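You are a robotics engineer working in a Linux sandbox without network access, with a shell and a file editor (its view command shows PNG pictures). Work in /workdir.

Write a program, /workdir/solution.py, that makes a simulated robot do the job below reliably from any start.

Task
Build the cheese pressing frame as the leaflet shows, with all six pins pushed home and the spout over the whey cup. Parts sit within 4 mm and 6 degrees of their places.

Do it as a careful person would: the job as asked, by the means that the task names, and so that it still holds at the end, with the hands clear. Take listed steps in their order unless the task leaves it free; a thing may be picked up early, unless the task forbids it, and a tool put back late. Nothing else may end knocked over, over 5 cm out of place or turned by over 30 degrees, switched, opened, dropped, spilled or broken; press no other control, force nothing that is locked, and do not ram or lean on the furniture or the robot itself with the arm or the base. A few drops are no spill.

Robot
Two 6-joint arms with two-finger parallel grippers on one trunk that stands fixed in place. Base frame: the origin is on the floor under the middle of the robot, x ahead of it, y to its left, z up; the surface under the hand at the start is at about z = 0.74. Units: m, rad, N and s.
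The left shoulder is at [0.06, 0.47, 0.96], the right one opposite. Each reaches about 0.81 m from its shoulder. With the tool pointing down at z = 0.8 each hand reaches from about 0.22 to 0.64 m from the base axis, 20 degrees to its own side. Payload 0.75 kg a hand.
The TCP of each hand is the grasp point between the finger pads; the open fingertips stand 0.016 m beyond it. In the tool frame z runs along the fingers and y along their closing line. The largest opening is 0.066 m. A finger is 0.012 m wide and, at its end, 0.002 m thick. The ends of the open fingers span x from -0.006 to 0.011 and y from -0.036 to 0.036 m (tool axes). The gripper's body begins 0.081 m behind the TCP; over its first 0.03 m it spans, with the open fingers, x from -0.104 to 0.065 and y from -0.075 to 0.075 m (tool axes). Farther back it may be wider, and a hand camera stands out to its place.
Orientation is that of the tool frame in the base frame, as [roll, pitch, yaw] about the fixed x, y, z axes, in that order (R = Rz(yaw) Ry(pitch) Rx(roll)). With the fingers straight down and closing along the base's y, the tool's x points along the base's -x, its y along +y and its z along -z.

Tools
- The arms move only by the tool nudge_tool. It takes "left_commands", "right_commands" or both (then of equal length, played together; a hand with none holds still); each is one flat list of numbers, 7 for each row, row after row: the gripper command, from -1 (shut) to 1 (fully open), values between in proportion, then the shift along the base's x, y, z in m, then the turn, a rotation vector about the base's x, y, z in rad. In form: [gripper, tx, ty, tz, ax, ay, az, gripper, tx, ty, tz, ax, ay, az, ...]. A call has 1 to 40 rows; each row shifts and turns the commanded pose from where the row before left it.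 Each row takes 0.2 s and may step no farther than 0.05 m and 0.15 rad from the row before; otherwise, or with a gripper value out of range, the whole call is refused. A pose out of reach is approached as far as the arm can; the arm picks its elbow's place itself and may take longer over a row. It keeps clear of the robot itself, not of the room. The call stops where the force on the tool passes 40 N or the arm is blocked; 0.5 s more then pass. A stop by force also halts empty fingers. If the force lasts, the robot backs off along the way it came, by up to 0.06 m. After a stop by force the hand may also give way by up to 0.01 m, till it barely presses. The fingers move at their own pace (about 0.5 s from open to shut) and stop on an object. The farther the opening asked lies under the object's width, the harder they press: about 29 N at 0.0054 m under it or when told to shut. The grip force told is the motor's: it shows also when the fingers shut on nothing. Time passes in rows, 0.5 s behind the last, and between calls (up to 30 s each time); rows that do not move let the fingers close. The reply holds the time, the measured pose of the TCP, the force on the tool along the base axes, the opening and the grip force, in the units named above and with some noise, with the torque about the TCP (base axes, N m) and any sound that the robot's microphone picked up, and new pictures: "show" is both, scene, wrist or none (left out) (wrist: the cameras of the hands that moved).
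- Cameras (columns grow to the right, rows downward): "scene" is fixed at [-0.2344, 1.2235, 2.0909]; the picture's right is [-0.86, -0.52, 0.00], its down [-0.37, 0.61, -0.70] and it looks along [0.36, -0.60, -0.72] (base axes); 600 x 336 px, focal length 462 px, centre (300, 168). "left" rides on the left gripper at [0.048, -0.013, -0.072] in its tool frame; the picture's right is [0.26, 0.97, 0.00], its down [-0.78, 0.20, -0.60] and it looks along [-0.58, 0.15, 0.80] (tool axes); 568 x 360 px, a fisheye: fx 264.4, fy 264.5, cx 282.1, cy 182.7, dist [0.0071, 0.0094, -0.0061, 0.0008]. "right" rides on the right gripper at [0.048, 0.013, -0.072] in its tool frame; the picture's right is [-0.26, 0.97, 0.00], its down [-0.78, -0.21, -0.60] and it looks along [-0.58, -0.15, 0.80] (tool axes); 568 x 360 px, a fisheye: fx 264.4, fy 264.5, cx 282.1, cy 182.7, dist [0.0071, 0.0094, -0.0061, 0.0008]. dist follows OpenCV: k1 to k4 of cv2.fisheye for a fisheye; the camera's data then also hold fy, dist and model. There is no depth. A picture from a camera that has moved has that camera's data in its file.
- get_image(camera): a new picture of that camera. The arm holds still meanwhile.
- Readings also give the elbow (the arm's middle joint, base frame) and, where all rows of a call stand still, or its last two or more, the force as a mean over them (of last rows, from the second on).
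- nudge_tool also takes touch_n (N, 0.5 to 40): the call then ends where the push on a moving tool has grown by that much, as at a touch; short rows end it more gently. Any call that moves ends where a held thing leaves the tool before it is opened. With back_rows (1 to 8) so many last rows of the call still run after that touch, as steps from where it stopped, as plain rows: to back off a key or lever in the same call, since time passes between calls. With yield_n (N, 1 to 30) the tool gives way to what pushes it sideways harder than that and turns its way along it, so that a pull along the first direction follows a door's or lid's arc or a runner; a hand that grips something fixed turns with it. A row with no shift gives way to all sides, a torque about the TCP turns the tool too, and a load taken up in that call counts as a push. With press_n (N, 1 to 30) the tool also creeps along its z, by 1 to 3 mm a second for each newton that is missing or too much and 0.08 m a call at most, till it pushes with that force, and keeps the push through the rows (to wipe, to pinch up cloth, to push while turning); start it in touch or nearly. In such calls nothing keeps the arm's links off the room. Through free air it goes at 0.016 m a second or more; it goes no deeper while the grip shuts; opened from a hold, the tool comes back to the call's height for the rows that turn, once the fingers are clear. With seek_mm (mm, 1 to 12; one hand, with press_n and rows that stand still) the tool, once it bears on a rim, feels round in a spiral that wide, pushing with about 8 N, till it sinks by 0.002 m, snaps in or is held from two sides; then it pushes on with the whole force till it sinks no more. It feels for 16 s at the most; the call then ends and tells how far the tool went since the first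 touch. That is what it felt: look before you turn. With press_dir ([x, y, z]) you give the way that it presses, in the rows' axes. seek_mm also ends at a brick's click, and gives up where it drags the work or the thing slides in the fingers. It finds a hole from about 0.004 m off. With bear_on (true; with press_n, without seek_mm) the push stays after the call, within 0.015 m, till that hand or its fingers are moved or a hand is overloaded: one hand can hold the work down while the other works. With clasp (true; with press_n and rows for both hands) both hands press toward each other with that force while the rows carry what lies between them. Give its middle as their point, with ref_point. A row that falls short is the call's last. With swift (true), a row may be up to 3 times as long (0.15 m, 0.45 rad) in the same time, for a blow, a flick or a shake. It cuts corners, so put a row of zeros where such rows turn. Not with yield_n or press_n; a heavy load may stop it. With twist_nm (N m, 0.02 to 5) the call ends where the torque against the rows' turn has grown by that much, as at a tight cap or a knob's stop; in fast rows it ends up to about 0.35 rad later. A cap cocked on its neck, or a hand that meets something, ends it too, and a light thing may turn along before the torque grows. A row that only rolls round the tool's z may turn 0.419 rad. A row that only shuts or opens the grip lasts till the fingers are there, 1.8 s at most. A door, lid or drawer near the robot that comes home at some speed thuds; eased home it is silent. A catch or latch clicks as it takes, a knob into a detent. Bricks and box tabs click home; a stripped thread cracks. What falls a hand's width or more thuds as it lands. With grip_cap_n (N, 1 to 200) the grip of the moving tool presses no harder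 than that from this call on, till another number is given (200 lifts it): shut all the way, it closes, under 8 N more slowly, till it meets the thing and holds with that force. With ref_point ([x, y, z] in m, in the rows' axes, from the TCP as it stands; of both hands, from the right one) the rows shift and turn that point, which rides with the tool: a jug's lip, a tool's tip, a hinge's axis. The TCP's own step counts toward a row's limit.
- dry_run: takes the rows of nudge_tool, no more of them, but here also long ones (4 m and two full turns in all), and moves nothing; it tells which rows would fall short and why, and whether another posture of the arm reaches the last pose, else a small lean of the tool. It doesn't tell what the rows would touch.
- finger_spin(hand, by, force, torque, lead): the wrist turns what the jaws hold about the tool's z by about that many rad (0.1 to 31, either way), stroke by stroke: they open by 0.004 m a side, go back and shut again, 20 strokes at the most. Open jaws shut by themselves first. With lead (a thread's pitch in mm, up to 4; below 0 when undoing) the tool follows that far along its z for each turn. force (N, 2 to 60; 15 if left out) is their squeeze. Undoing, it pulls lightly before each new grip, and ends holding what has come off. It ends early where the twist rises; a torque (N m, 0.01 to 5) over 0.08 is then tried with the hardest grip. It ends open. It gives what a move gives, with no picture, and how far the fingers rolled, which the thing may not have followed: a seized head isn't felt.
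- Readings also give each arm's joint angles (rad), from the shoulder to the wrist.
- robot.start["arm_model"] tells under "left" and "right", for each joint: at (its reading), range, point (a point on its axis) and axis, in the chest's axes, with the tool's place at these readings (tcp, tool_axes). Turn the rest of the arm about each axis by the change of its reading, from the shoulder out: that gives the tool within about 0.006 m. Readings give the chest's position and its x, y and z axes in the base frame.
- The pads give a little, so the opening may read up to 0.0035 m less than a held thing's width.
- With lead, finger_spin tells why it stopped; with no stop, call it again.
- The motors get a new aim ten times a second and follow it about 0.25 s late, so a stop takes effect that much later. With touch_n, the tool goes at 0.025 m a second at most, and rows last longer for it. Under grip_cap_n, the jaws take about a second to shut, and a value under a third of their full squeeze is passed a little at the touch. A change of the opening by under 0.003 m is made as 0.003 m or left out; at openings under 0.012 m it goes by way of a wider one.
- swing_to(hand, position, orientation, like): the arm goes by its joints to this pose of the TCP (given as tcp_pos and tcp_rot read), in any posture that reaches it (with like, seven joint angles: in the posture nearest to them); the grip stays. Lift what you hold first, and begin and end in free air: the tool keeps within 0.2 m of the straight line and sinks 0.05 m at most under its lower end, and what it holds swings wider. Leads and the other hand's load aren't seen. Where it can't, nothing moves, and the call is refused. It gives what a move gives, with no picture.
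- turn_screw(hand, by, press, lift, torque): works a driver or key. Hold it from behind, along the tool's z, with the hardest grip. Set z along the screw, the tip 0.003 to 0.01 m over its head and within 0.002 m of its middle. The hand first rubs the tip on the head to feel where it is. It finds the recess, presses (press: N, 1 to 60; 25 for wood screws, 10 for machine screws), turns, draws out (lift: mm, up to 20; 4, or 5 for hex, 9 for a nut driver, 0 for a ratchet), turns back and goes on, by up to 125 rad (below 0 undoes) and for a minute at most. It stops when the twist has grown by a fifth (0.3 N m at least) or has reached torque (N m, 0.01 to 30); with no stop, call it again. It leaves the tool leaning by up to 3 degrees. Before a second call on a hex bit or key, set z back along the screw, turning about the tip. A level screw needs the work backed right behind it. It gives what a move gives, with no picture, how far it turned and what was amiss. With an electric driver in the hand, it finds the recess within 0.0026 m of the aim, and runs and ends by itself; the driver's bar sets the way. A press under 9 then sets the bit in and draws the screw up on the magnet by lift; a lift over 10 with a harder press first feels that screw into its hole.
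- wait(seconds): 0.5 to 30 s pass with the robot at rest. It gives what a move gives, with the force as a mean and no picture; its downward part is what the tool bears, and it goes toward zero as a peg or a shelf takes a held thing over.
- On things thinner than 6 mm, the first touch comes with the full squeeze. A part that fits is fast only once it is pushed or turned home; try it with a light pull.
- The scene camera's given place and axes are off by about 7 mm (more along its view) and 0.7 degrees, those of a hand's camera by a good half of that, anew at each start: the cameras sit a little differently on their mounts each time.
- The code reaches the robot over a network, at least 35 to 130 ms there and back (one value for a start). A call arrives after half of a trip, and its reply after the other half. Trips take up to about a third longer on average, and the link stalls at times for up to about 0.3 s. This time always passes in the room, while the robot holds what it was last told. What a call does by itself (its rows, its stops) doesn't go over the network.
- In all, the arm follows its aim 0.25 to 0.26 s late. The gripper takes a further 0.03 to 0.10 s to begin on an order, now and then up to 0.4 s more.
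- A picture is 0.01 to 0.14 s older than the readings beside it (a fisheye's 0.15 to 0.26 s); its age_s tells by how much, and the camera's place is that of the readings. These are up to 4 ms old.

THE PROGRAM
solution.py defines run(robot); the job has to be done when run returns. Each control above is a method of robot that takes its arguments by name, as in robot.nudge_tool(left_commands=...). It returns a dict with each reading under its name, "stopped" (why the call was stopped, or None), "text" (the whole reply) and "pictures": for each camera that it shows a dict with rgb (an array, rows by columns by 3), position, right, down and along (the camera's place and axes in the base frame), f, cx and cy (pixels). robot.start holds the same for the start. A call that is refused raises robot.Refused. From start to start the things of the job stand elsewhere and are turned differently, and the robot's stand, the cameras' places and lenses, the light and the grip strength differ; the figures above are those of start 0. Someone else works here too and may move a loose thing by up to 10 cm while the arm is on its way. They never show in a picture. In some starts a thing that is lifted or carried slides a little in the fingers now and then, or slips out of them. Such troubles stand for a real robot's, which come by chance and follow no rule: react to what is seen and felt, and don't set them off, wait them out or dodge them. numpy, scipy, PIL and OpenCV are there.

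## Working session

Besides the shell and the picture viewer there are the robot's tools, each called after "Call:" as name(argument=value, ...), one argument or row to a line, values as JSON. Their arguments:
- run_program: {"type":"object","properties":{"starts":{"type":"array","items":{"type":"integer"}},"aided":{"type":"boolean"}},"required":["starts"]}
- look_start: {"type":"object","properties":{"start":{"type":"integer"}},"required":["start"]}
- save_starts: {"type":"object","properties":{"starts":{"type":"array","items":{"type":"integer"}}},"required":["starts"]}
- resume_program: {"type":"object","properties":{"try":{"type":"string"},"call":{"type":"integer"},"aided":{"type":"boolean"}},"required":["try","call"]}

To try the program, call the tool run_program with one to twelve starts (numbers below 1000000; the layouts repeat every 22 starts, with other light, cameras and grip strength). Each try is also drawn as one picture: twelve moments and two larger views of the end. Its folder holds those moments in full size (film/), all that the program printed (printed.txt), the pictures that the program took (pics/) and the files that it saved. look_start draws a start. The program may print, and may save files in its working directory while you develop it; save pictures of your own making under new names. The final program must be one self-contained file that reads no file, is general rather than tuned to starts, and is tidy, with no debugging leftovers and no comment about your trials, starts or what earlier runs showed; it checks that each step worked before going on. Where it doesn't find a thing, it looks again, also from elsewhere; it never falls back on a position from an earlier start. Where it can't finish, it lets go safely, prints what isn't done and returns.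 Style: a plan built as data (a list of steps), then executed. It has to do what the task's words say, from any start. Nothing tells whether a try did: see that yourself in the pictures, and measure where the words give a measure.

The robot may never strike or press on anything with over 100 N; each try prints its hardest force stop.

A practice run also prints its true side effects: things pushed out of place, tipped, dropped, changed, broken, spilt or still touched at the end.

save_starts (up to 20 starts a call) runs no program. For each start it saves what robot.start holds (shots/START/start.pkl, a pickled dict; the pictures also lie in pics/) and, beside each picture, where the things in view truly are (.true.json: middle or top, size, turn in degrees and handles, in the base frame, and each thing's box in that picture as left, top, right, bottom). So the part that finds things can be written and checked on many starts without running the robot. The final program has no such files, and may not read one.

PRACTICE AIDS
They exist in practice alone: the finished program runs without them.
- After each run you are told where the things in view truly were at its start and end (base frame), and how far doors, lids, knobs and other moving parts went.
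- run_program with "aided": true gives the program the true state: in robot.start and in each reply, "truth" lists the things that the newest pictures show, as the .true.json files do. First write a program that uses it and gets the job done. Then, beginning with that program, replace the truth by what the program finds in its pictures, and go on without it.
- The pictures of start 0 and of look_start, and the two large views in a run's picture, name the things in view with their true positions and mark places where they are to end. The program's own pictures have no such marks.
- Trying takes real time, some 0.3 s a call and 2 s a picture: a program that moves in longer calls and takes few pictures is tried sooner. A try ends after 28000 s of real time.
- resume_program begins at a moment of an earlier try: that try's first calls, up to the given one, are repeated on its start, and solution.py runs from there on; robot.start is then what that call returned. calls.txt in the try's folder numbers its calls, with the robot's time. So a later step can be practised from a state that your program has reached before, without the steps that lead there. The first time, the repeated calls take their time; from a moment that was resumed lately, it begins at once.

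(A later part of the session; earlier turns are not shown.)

View /workdir/v/a.png

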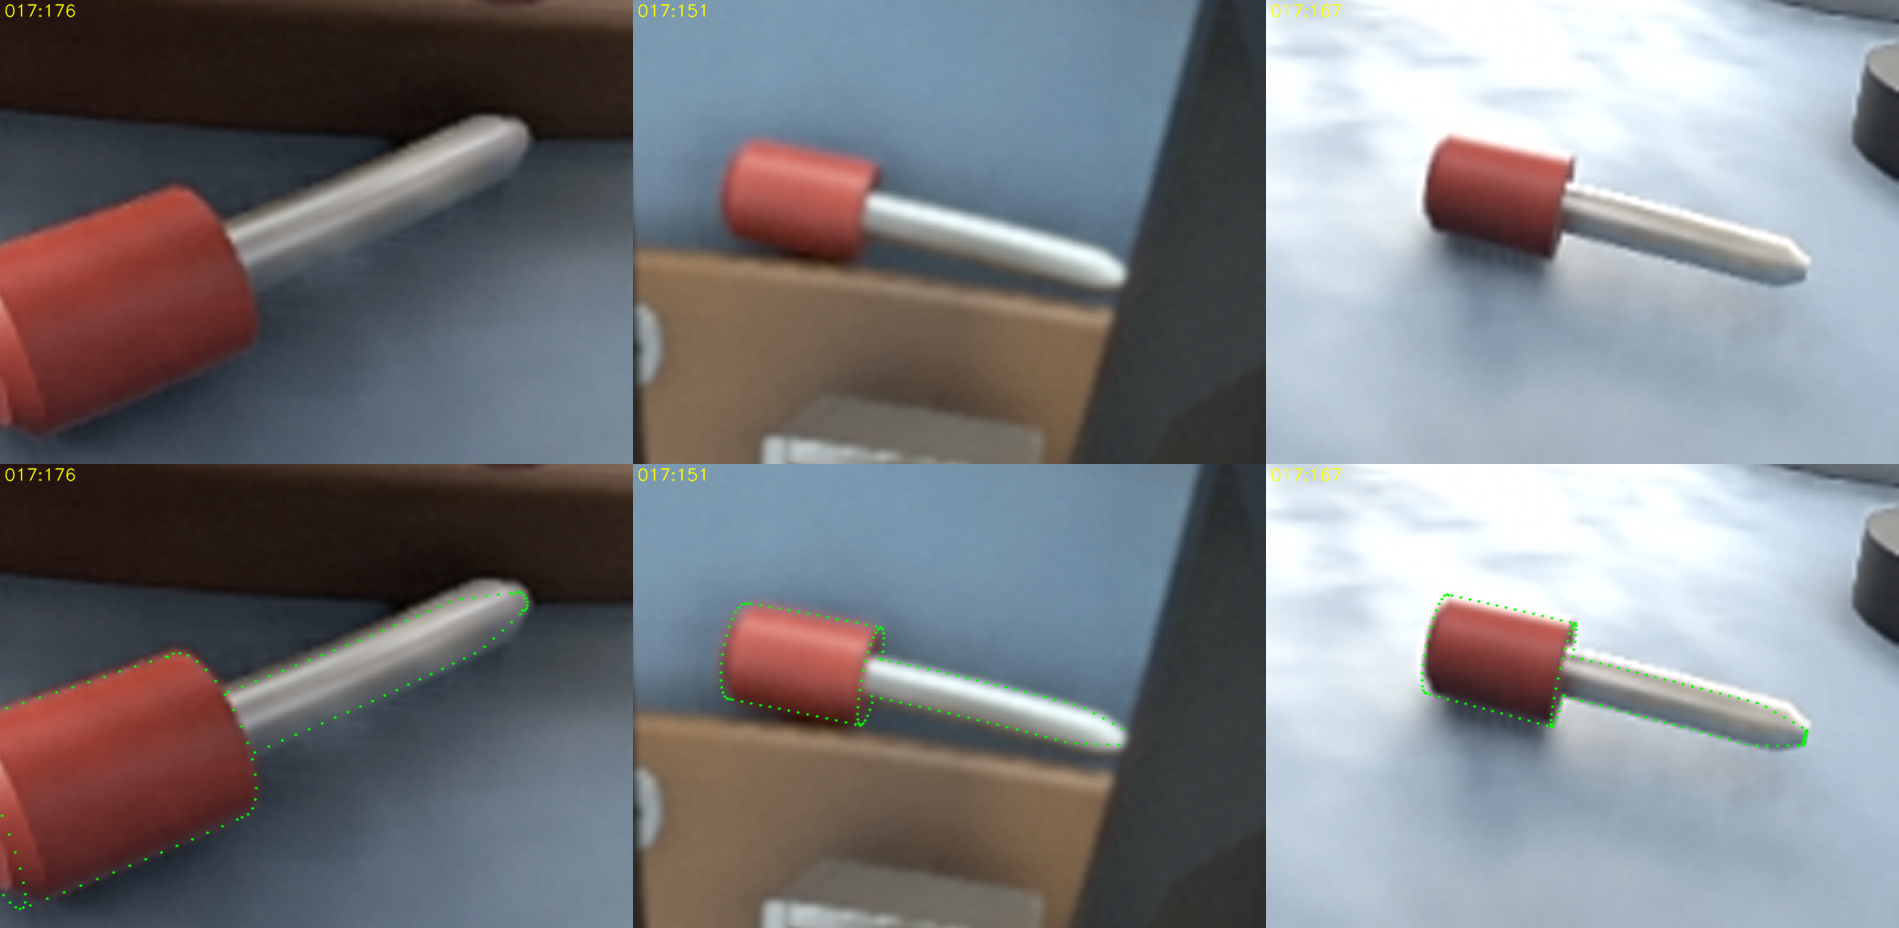

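```bash
cd /workdir && ls && wc -l src/*.py
```

```text
dev
pics
runs
shots
solution.py
src
start0
v
   124 src/a_geom.py
   151 src/b_shape.py
    40 src/c_hand.py
   234 src/d_view.py
   152 src/e_parts.py
    62 src/f_arm.py
   251 src/g_belief.py
   303 src/h_finder.py
   101 src/i_grips.py
   151 src/j_scene.py
   225 src/k_planner.py
   116 src/l_motion.py
    63 src/m_plan.py
   322 src/n_workshop.py
  2295 total
```

```bash
cd /workdir && cat src/l_motion.py src/m_plan.py
```

```text
# ---------------------------------------------------------------- moving a hand

class Setback(Exception):
    """Something has not gone as planned. The belief tells where things stand, and the step is planned anew."""


def backed(tool, by):
    return shifted(tool, -by * tool[:3, 2])


class Hand:
    """Moves one arm to true poses. A joint stands still while its aim is within a band round it, which the rows make up for."""

    PLAY = np.array([2.8, 13.3, 7.8, 3.0, 4.2, 2.8]) * 1e-3
    STICK = 1.2e-3
    SUBSETS = np.array(list(itertools.product((0, 1), repeat=6)), bool)[1:]

    def __init__(self, robot, belief, side):
        self.robot, self.belief, self.side, self.limb = robot, belief, side, belief.limbs[side]
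        self.aim, self.centre, self.play = self.limb.joints.copy(), np.zeros(6), self.PLAY.copy()
        self.opening, self.parked = MAX_GAP, False

    def call(self, rows, **options):
        """Sends rows of steps, and takes in the readings."""
        order = 2 * self.opening / MAX_GAP - 1
        commands = [float(value) for row in rows for value in (order, *row)]
        reply = self.robot.nudge_tool(**{self.side + "_commands": commands}, **options)
        self.belief.read(reply)
        self.parked = False
        if reply["stopped"]:
            self.aim, self.centre = self.limb.joints.copy(), np.zeros(6)
        return reply

    def follow(self, path, bearing=False):
        """Runs through rows of joint readings. Unless the hand bears on something, it learns the bands from where it ends."""
        limb, rows, way = self.limb, [], np.zeros(6)
        start = at = limb.joints
        pose = limb.chain.pose(self.aim)
        for joints in path:
            change = np.where(np.abs(joints - at) > 0.4e-3, joints - at, 0)
            at, way = at + change, np.where(change == 0, way, np.sign(change))
            self.aim = at + self.centre + way * self.play
            last, pose = pose, limb.chain.pose(self.aim)
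            step = step_to(last, pose)
            count = int(max(np.linalg.norm(step[:3]) / 0.048, np.linalg.norm(step[3:]) / 0.145)) + 1
            rows += [step / count] * count
        rows.append(np.zeros(6))
        for first in range(0, len(rows), 40):
            stopped = self.call(rows[first:first + 40])["stopped"]
            if stopped:
                raise Setback(f"the {self.side} arm was stopped: {stopped}")
        if not bearing:
            short, far = (at - limb.joints) * np.abs(way), min(np.linalg.norm(at - start) / 0.15, 1)
            play = np.clip(self.play + (1 - far) * way * short / 2 + 0.3 * far * (self.PLAY - self.play), 0.3 * self.PLAY, 2 * self.PLAY)
            self.centre, self.play = self.centre + short - way * (play - self.play), play

    def joints_for(self, tools):
        """The readings at which the tool would be at these true poses."""
        limb = self.limb
        return limb.joints + limb.chain.solve(tools) - limb.chain.solve(limb.tool())

    def travel(self, goal):
        """Goes to true joint angles by a free route."""
        limb = self.limb
        corners = Scene(self.belief, self.side).route(goal, limb.gap)
        if corners is None:
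            raise Setback(f"the {self.side} arm has no free route")
        path = []
        for start, end in zip(corners, corners[1:]):
            span = np.linalg.norm((end - start) * (0.55, 0.55, 0.45, 0.2, 0.25, 0.2))
            shares = np.linspace(0, 1, int(span / 0.026) + 3)[1:, None]
            shares = 0.5 * shares + 0.25 * (1 - np.cos(np.pi * shares))
            path += [*(start + shares * (end - start)), end]
        self.follow(np.array(path) - limb.offsets)

    def travel_to(self, tool):
        self.travel(self.limb.chain.solve(tool)[0])

    def glide(self, goal, stride=5 * MM, bearing=False):
        """Goes straight to a true pose."""
        start = self.limb.tool()
        step = step_to(start, goal)
        count = int(max(np.linalg.norm(step[:3]), 0.2 * np.linalg.norm(step[3:])) / stride) + 1
        path = self.joints_for(np.array([nudged(start, step * share) for share in np.arange(1, count + 1) / count]))
        if not np.isfinite(self.limb.chain.strain(path, 0.025)).all():
            raise Setback(f"the {self.side} arm cannot reach")
        self.follow([self.limb.joints + np.clip(path[0] - self.limb.joints, -0.5e-3, 0.5e-3), *path], bearing)

    def settle(self, goal, point, tolerance, tries=5):
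        """Corrects the pose till its miss at a point is within a tolerance (a covariance), using the joints that help most."""
        limb, weights = self.limb, np.linalg.cholesky(np.linalg.inv(tolerance)).T
        for attempt in range(tries + 1):
            tool = limb.tool()
            scale = weights @ leverage(tool[:3, 3], point)
            miss = scale @ step_to(tool, goal)
            if miss @ miss < 1 or attempt == tries:
                return np.linalg.norm(miss)
            jacobian, plans = scale @ limb.chain.jacobian(limb.joints + limb.offsets), []
            for used in self.SUBSETS:
                columns = jacobian * used
                change = np.linalg.solve(columns.T @ columns + 300 * np.eye(6), columns.T @ miss)
                slack = np.abs(np.sign(change) * self.play + self.centre - self.aim + limb.joints)
                noise = np.hypot(0.5 * self.STICK, 0.1 * slack) * np.linalg.norm(columns, axis=0)
                plans.append((((miss - columns @ change) ** 2).sum() + noise @ noise, change))
            self.follow([limb.joints + min(plans, key=lambda plan: plan[0])[1]])

    def jaws(self, opening, **options):
        self.opening = opening
        self.call([np.zeros(6)] * 3, **options)

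    def park(self):
        if not self.parked:
            self.travel_to(frame([0.28, -0.5 * self.limb.chain.sign, 1.02], DOWN))
            self.parked = True


# ---------------------------------------------------------------- the leaflet's steps

@dataclass
class Mouth:
    """An opening of a mate and the point of the part that goes into it, each in its own frame, and how deep (all in mm)."""
    mate: str
    at: tuple
    tip: tuple
    depth: float


@dataclass
class Step:
    """Fits a kind of part, from then on known by its name, into one or two mouths (the outer one first)."""
    name: str
    kind: str
    mouths: tuple
    way: tuple = (0, 0, 1)


def seat_step(kind, *mouths):
    return Step(kind, kind, mouths)


def pin_step(name, mate, hole):
    return Step(name, "pin", (Mouth(mate, hole, (40, 0, 0), 40),), (-1, 0, 0))


FOOT = (0, 0, 0)
PLAN = [
    seat_step("short post", Mouth("base", (0, -85, 54.8), FOOT, 36.4)),
    seat_step("tall post", Mouth("base", (0, 85, 54.8), FOOT, 36.4)),
    pin_step("right socket pin", "base", (-16.5, -85, 40)),
    pin_step("left socket pin", "base", (-16.5, 85, 40)),
    seat_step("cup", Mouth("base", (-96.7, 0, 6.5), FOOT, 5.5)),
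    seat_step("dish", Mouth("base", (0, 0, 24), FOOT, 5.6)),
    seat_step("mould", Mouth("dish", (0, 0, 8.2), FOOT, 4.2)),
    seat_step("follower", Mouth("mould", (0, 0, 59.9), FOOT, 18)),
    seat_step("guide bar", Mouth("tall post", (0, 0, 194.6), (0, 85, 0.2), 79.8), Mouth("short post", (0, 0, 154.8), (0, -85, 0.2), 40)),
    pin_step("right bar pin", "short post", (-10.6, 0, 142.2)),
    pin_step("left bar pin", "tall post", (-10.6, 0, 142.2)),
    seat_step("plunger", Mouth("guide bar", (0, 0, 17.6), FOOT, 56.3)),
    seat_step("lever", Mouth("plunger", (0, 0, 118.8), FOOT, 25.6), Mouth("tall post", (0, 0, 194.6), (0, 85, 0), 24.8)),
    pin_step("pivot pin", "tall post", (-10.6, 0, 180.6)),
    pin_step("plunger pin", "plunger", (-9.7, 0, 104)),
    seat_step("peg", Mouth("lever", (0, -150.2, 20.6), FOOT, 15.2)),
    seat_step("large weight", Mouth("peg", (0, 0, 80.5), FOOT, 61.5)),
    seat_step("middling weight", Mouth("peg", (0, 0, 80.5), FOOT, 45.5)),
    seat_step("small weight", Mouth("peg", (0, 0, 80.5), FOOT, 29.5)),
]


def seat_of(step, poses, mates=()):
    """The berth of a step's part, given the poses of the parts before it by name."""
    rotation = poses[step.mouths[0].mate if len(step.mouths) == 1 else "base"][:3, :3]
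    way = np.array(step.way, float)
    ends = np.array([carry(poses[mouth.mate], (mouth.at - way * mouth.depth) * MM) for mouth in step.mouths])
    tips = np.array([mouth.tip for mouth in step.mouths]) * MM
    if len(ends) > 1:
        rotation = turn(np.cross(unit(rotation @ (tips[1] - tips[0])), unit(ends[1] - ends[0]))) @ rotation
    return Berth(frame(ends.mean(0) - rotation @ tips.mean(0), rotation), rotation @ way, step.mouths[0].depth * MM, mates)
```

```bash
cd /workdir && cat src/n_workshop.py
```

```text
# ---------------------------------------------------------------- looking round

class Hopeless(Exception):
    """The job cannot be finished."""


class Lookout:
    """Takes pictures and keeps the belief up with them."""

    BASE_GUESSES = [(0.42, 0.1), (0.42, -0.03), (0.42, 0.22), (0.54, 0.1), (0.33, 0.1), (0.5, -0.15), (0.5, 0.3)]
    SWEEP = {"left": [(0.6, 0.17), (0.64, 0.42), (0.48, 0.56), (0.3, 0.52), (0.4, 0.34), (0.27, 0.17)],
             "right": [(0.58, -0.1), (0.66, -0.33), (0.52, -0.48), (0.3, -0.46), (0.42, -0.27), (0.28, -0.13)]}

    def __init__(self, robot):
        self.robot, self.belief = robot, Belief(robot.start)
        self.hands = {side: Hand(robot, self.belief, side) for side in SIDES}

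    def use(self, side):
        """This hand, with the other one out of its way unless that holds something."""
        if not self.belief.held(other_side(side)):
            self.hands[other_side(side)].park()
        return self.hands[side]

    def look(self, side, lax=False):
        """Takes a picture, and returns for each known thing whether it showed (None if it was out of sight)."""
        belief, limb = self.belief, self.belief.limbs[side]
        shot = Shot(belief, side, self.robot.get_image(camera=side)["pictures"][side])
        if limb.anchors < 3 and limb.gap > 0.9 * MAX_GAP:
            shot.calibrate()
        if limb.anchors < 2:
            bases = belief.of_kind("base")
            shot.discover(["base"], 0.5)
            limb.anchors += bool(shot.track(bases[0]) if bases else belief.of_kind("base"))
            if limb.anchors < 2:
                return {}
        limb.anchors += 1
        seen = shot.track_all()
        for thing, shown in seen.items():
            if shown is False and not (thing.fitted or thing.holder or thing.kind in FIXED) and shot.well_placed(thing.pose, thing.shape):
                thing.lost = True
        shot.map_table()
        shot.discover(KINDS, *((0.58, 0.7) if lax else ()))
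        belief.lay_pins()
        return seen

    def inspect(self, side, target, distance, lowest=60, tried=None, lax=False):
        """Looks at a point, from a new direction if eyes that were tried are listed. Returns None if it cannot."""
        hand = self.use(side)
        for joints in viewpoints(self.belief, side, target, distance, lowest, tried or ()):
            try:
                hand.travel(joints)
            except Setback:
                continue
            if hand.opening < MAX_GAP and not self.belief.held(side):
                hand.jaws(MAX_GAP)
            if tried is not None:
                tried.append(self.belief.camera(side)[:3, 3])
            return self.look(side, lax)
        return None

    def nearer(self, point):
        """The side whose arm is free and nearer to a point."""
        return min(SIDES, key=lambda side: np.linalg.norm(self.belief.limbs[side].chain.shoulder - point) + bool(self.belief.held(side)))

    def survey(self):
        """Ties each arm to the base plate, and sweeps the table with it."""
        belief = self.belief
        for side in SIDES:
            tried = []
            for guess in self.BASE_GUESSES:
                bases = belief.of_kind("base")
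                self.inspect(side, carry(bases[0].pose, [-0.02, 0, 0.02]) if bases else np.array([*guess, TABLE]), 0.36, 65, tried)
                if belief.limbs[side].anchors >= 2:
                    break
            else:
                raise Hopeless("the base plate is not to be seen")
            for place in self.SWEEP[side]:
                self.inspect(side, np.array([*place, TABLE]), 0.34, 68)
        belief.table.mark_edge()
        self.follow_hints()
        for kind in KINDS:
            self.find(kind)

    def follow_hints(self, lax=False):
        """Looks closer at what earlier pictures seemed to show of the missing things."""
        belief, tried = self.belief, []
        for _ in range(10):
            belief.hints = [hint for hint in belief.hints if belief.missing(hint.kind.name) and not belief.occupied(hint.kind.name, hint.pose)]
            if not belief.hints:
                return
            hint = max(belief.hints, key=lambda hint: hint.merit)
            belief.hints.remove(hint)
            centre, radius = carry(hint.pose, hint.kind.shape.ball[0]), hint.kind.shape.ball[1]
            self.inspect(self.nearer(centre), centre, 0.2 + radius, 65, tried, lax)

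    def find(self, kind):
        """Searches for the missing things of a kind: round where they were, then all over the table. Tells if it has all."""
        belief, tried = self.belief, []
        places = [thing.pose[:2, 3] + shift for shift in ((0, 0), (0.07, 0), (-0.07, 0), (0, 0.08), (0, -0.08))
                  for thing in belief.things if thing.kind == kind and thing.lost]
        places += [place + belief.rng.uniform(-0.06, 0.06, 2) for _ in range(2) for side in SIDES for place in self.SWEEP[side]]
        for count, place in enumerate(places):
            if not belief.missing(kind):
                break
            target = np.array([*place, TABLE])
            self.inspect(self.nearer(target), target, 0.3, 68, tried, count > 12)
            self.follow_hints(count > 12)
        return not belief.missing(kind)


# ---------------------------------------------------------------- handling parts

class Workshop(Lookout):
    """The skills that take a part, set it down and fit it."""

    SQUEEZE = {"cup": 14}

    def __init__(self, robot):
        super().__init__(robot)
        self.parts = {}

    def seat(self, step):
        return seat_of(step, {name: self.belief.pose(thing) for name, thing in self.parts.items()}, tuple(self.parts.values()))

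    def sight(self, side, thing):
        """Looks at a loose thing, which has to be about where it was thought to be."""
        before = thing.pose
        self.belief.loosen(thing, spread([0.7 * MM, 0.7 * MM, 0.2 * MM], [0.2 * DEG, 0.2 * DEG, 1 * DEG]))
        shown = self.look(side).get(thing)
        moved = np.linalg.norm(carry(thing.pose, thing.shape.sections) - carry(before, thing.shape.sections), axis=1).max()
        if shown is False or moved > 8 * MM:
            thing.lost = shown is False and (thing.lost or moved < 2 * MM)
            raise Setback(f"the {thing.kind} is not where it was")
        return shown

    def holding(self, thing):
        gap = self.belief.limbs[thing.holder].gap
        return max(thing.grip.width - 4.5 * MM, 1 * MM) < gap < thing.grip.width + (7 if thing.grip.makeshift else 3) * MM

    def check_grip(self, thing):
        if not self.holding(thing):
            raise Setback(f"the jaws stand at {self.belief.limbs[thing.holder].gap / MM:.1f} mm on the {thing.kind}")

    def take(self, thing, pick):
        belief, hand, grip = self.belief, self.use(pick.side), pick.grip

        def grasp():
            return thing.pose @ pick.symmetry @ grip.tool

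        hand.travel_to(backed(grasp(), BACK_OFF))
        roomy = Scene(belief, hand.side).room(hand.limb.joints + hand.limb.offsets, MAX_GAP)[1] > 3 * MM
        if roomy and hand.opening < MAX_GAP:
            hand.jaws(MAX_GAP)
        shown = self.sight(hand.side, thing)
        hand.jaws(pick.gap)
        hand.glide(backed(grasp(), 22 * MM))
        if not (self.sight(hand.side, thing) or shown):
            thing.lost = True
            raise Setback(f"the {thing.kind} does not show")
        for back, loose in ((10 * MM, 1.0), (0, 0.8)):
            goal = backed(grasp(), back)
            hand.glide(goal)
            miss = hand.settle(goal, carry(goal, grip.pad), spread(np.array([1.2, loose, 1.2 * loose]) * MM, 1.2 * DEG, goal[:3, :3]), 3)
        hand.jaws(0.0, grip_cap_n=self.SQUEEZE.get(thing.kind, 200))
        hand.jaws(0.0)
        thing.pose = thing.pose @ pick.symmetry
        belief.attach(thing, hand.side, grip)
        self.check_grip(thing)
        hand.glide(shifted(hand.limb.tool(), STAND_OFF * EZ))
        self.check_grip(thing)
        self.watch(thing)

    def watch(self, thing, slip=1.0):
        """Looks how a part sits in the fingers now."""
        axes = self.belief.limbs[thing.holder].tool()[:3, :3]
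        back = leverage(carry(self.belief.limbs[thing.holder].tool(), thing.grip.pad), self.belief.pose(thing)[:3, 3])
        self.belief.loosen(thing, back @ spread(np.array([1, 0.15, 1]) * slip * MM, np.array([0.3, 2, 0.3]) * slip * DEG, axes) @ back.T)
        return self.look(thing.holder).get(thing)

    def tool_for(self, thing, pose):
        return pose @ inverse(thing.pose)

    def bring(self, thing, berth):
        """Carries a held part to where it stands off from a berth. Returns the hold."""
        hand = self.use(thing.holder)
        grip = replace(thing.grip, tool=inverse(thing.pose))
        hold = holds(Scene(self.belief, hand.side, alone=True), thing.kind, berth, [grip], False).get(grip)
        if hold is None:
            raise Setback(f"the {thing.kind} cannot be placed as it is held")
        thing.pose = thing.pose @ inverse(hold.symmetry)
        hand.travel_to(self.tool_for(thing, shifted(berth.pose, (berth.depth + STAND_OFF) * berth.way)))
        self.check_grip(thing)
        self.watch(thing, 2.0)
        return hold

    def let_go(self, thing, gap, cov):
        hand = self.hands[thing.holder]
        self.belief.detach(thing, cov)
        hand.jaws(gap)
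        hand.glide(backed(hand.limb.tool(), BACK_OFF))
        return hand

    def put(self, thing, spot):
        """Sets a held part down on the table."""
        hand = self.hands[thing.holder]
        hold = self.bring(thing, spot)
        goal = self.tool_for(thing, shifted(spot.pose, 5 * MM * EZ))
        hand.glide(goal)
        hand.settle(goal, spot.pose[:3, 3], spread(np.array([3, 3, 1]) * MM, np.array([0.7, 0.7, 3]) * DEG), 3)
        hand.glide(shifted(hand.limb.tool(), (spot.pose[2, 3] - self.belief.pose(thing)[2, 3] - 1.5 * MM) * EZ), 2 * MM, True)
        self.let_go(thing, hold.gap, KINDS[thing.kind].doubt(2 * MM) + spread(1 * MM, 1 * DEG))
        self.look(hand.side)

    def miss(self, thing, step, mouth):
        """How far a part's tip is from the axis of a mouth, and how far it stands out from its seat."""
        seat, tip = self.seat(step), np.array(mouth.tip) * MM
        offset = carry(self.belief.pose(thing), tip) - carry(seat.pose, tip)
        return np.linalg.norm(np.cross(offset, seat.way)), offset @ seat.way

    def line_up(self, thing, step, mouth, height, tries=5):
        hand, seat = self.hands[thing.holder], self.seat(step)
        pose = shifted(seat.pose, height * seat.way)
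        goal, axes = self.tool_for(thing, pose), np.column_stack([*across(seat.way), seat.way])
        if np.linalg.norm(step_to(hand.limb.tool(), goal)[:3]) > 2.5 * MM:
            hand.glide(goal, 3 * MM)
        spin = 5 if len(GRIPS[thing.kind][1]) > 2 else 0.8
        tolerance = spread(np.array([0.35, 0.35, 1.5]) * MM, np.array([0.6, 0.6, spin]) * DEG, axes)
        return hand.settle(goal, carry(pose, np.array(mouth.tip) * MM), tolerance, tries)

    def push(self, thing, step, mouth, height):
        """Moves the part along its way, and returns by how much it falls short."""
        seat = self.seat(step)
        self.hands[thing.holder].glide(self.tool_for(thing, shifted(seat.pose, height * seat.way)), 2.5 * MM, True)
        return self.miss(thing, step, mouth)[1] - height

    def fit(self, thing, step):
        belief, hand = self.belief, self.hands[thing.holder]
        hold = self.bring(thing, self.seat(step))
        for mouth in step.mouths:
            depth = mouth.depth * MM
            if self.miss(thing, step, mouth)[1] > depth + 12 * MM:
                self.line_up(thing, step, mouth, depth + 10 * MM, 1)
            for attempt in range(5):
                self.line_up(thing, step, mouth, depth + 4 * MM, 2)
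                self.watch(thing, 0.5)
                self.line_up(thing, step, mouth, depth + 2 * MM)
                if self.push(thing, step, mouth, depth - 7 * MM) < 4 * MM or depth < 8 * MM:
                    break
            else:
                raise Setback(f"the {thing.kind} does not go in")
        while (height := self.miss(thing, step, mouth)[1]) > 1.5 * MM:
            if self.push(thing, step, mouth, height - 14 * MM if height > 10 * MM else -5 * MM) > 12 * MM or height < 10 * MM:
                break
        self.watch(thing, 0.5)
        self.push(thing, step, mouth, max(self.miss(thing, step, mouth)[1], 0))
        self.let_go(thing, hold.gap, spread(1.5 * MM, 1.5 * DEG))
        thing.fitted = True
        self.parts[step.name] = thing
        self.look(hand.side)
        print(step.name, np.round(np.array(self.miss(thing, step, mouth)) / MM, 1))

    def next_move(self, step):
        belief, seat = self.belief, self.seat(step)
        loose = [thing for thing in belief.of_kind(step.kind) if not thing.fitted]
        planners = [Planner(belief, thing) for thing in [thing for thing in loose if thing.holder] or loose]
        fittings = planners[0].fittings(seat)
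        move = min((planner.direct(fittings) for planner in planners), key=lambda move: move.cost)
        if move.cost > RELAY_COST + 0.8:
            planner = min(planners, key=lambda planner: planner.ease())
            move = min(move, planner.relay(fittings), key=lambda move: move.cost)
        if move.pick is None:
            raise Hopeless(f"there is no way to bring the {step.kind}")
        return move

    def advance(self, step):
        belief = self.belief
        if not any(map(belief.held, SIDES)):
            for kind in {thing.kind for thing in belief.things if thing.lost} | {step.kind}:
                self.find(kind)
        if all(thing.fitted for thing in belief.of_kind(step.kind)):
            raise Hopeless(f"the {step.kind} is not to be found")
        move = self.next_move(step)
        if not move.thing.holder:
            self.take(move.thing, move.pick)
        if move.spot:
            self.put(move.thing, move.spot)
        else:
            self.fit(move.thing, step)

    def recover(self):
        """Takes stock of what the hands hold."""
        for side, hand in self.hands.items():
            thing = self.belief.held(side)
            if thing:
                hand.jaws(0.0)
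                if not self.holding(thing):
                    self.belief.detach(thing, spread(0.05, 1.0))
                    thing.lost = True

    def do(self, step):
        for _ in range(10):
            try:
                self.advance(step)
            except Setback as setback:
                print(f"{step.name}: {setback}")
                self.recover()
            if step.name in self.parts:
                return
        raise Hopeless(f"the {step.name} could not be fitted")

    def prepare(self):
        self.survey()
        self.parts["base"] = self.belief.of_kind("base")[0]


def run(robot):
    shop = Workshop(robot)
    shop.prepare()
    for step in PLAN:
        shop.do(step)
```

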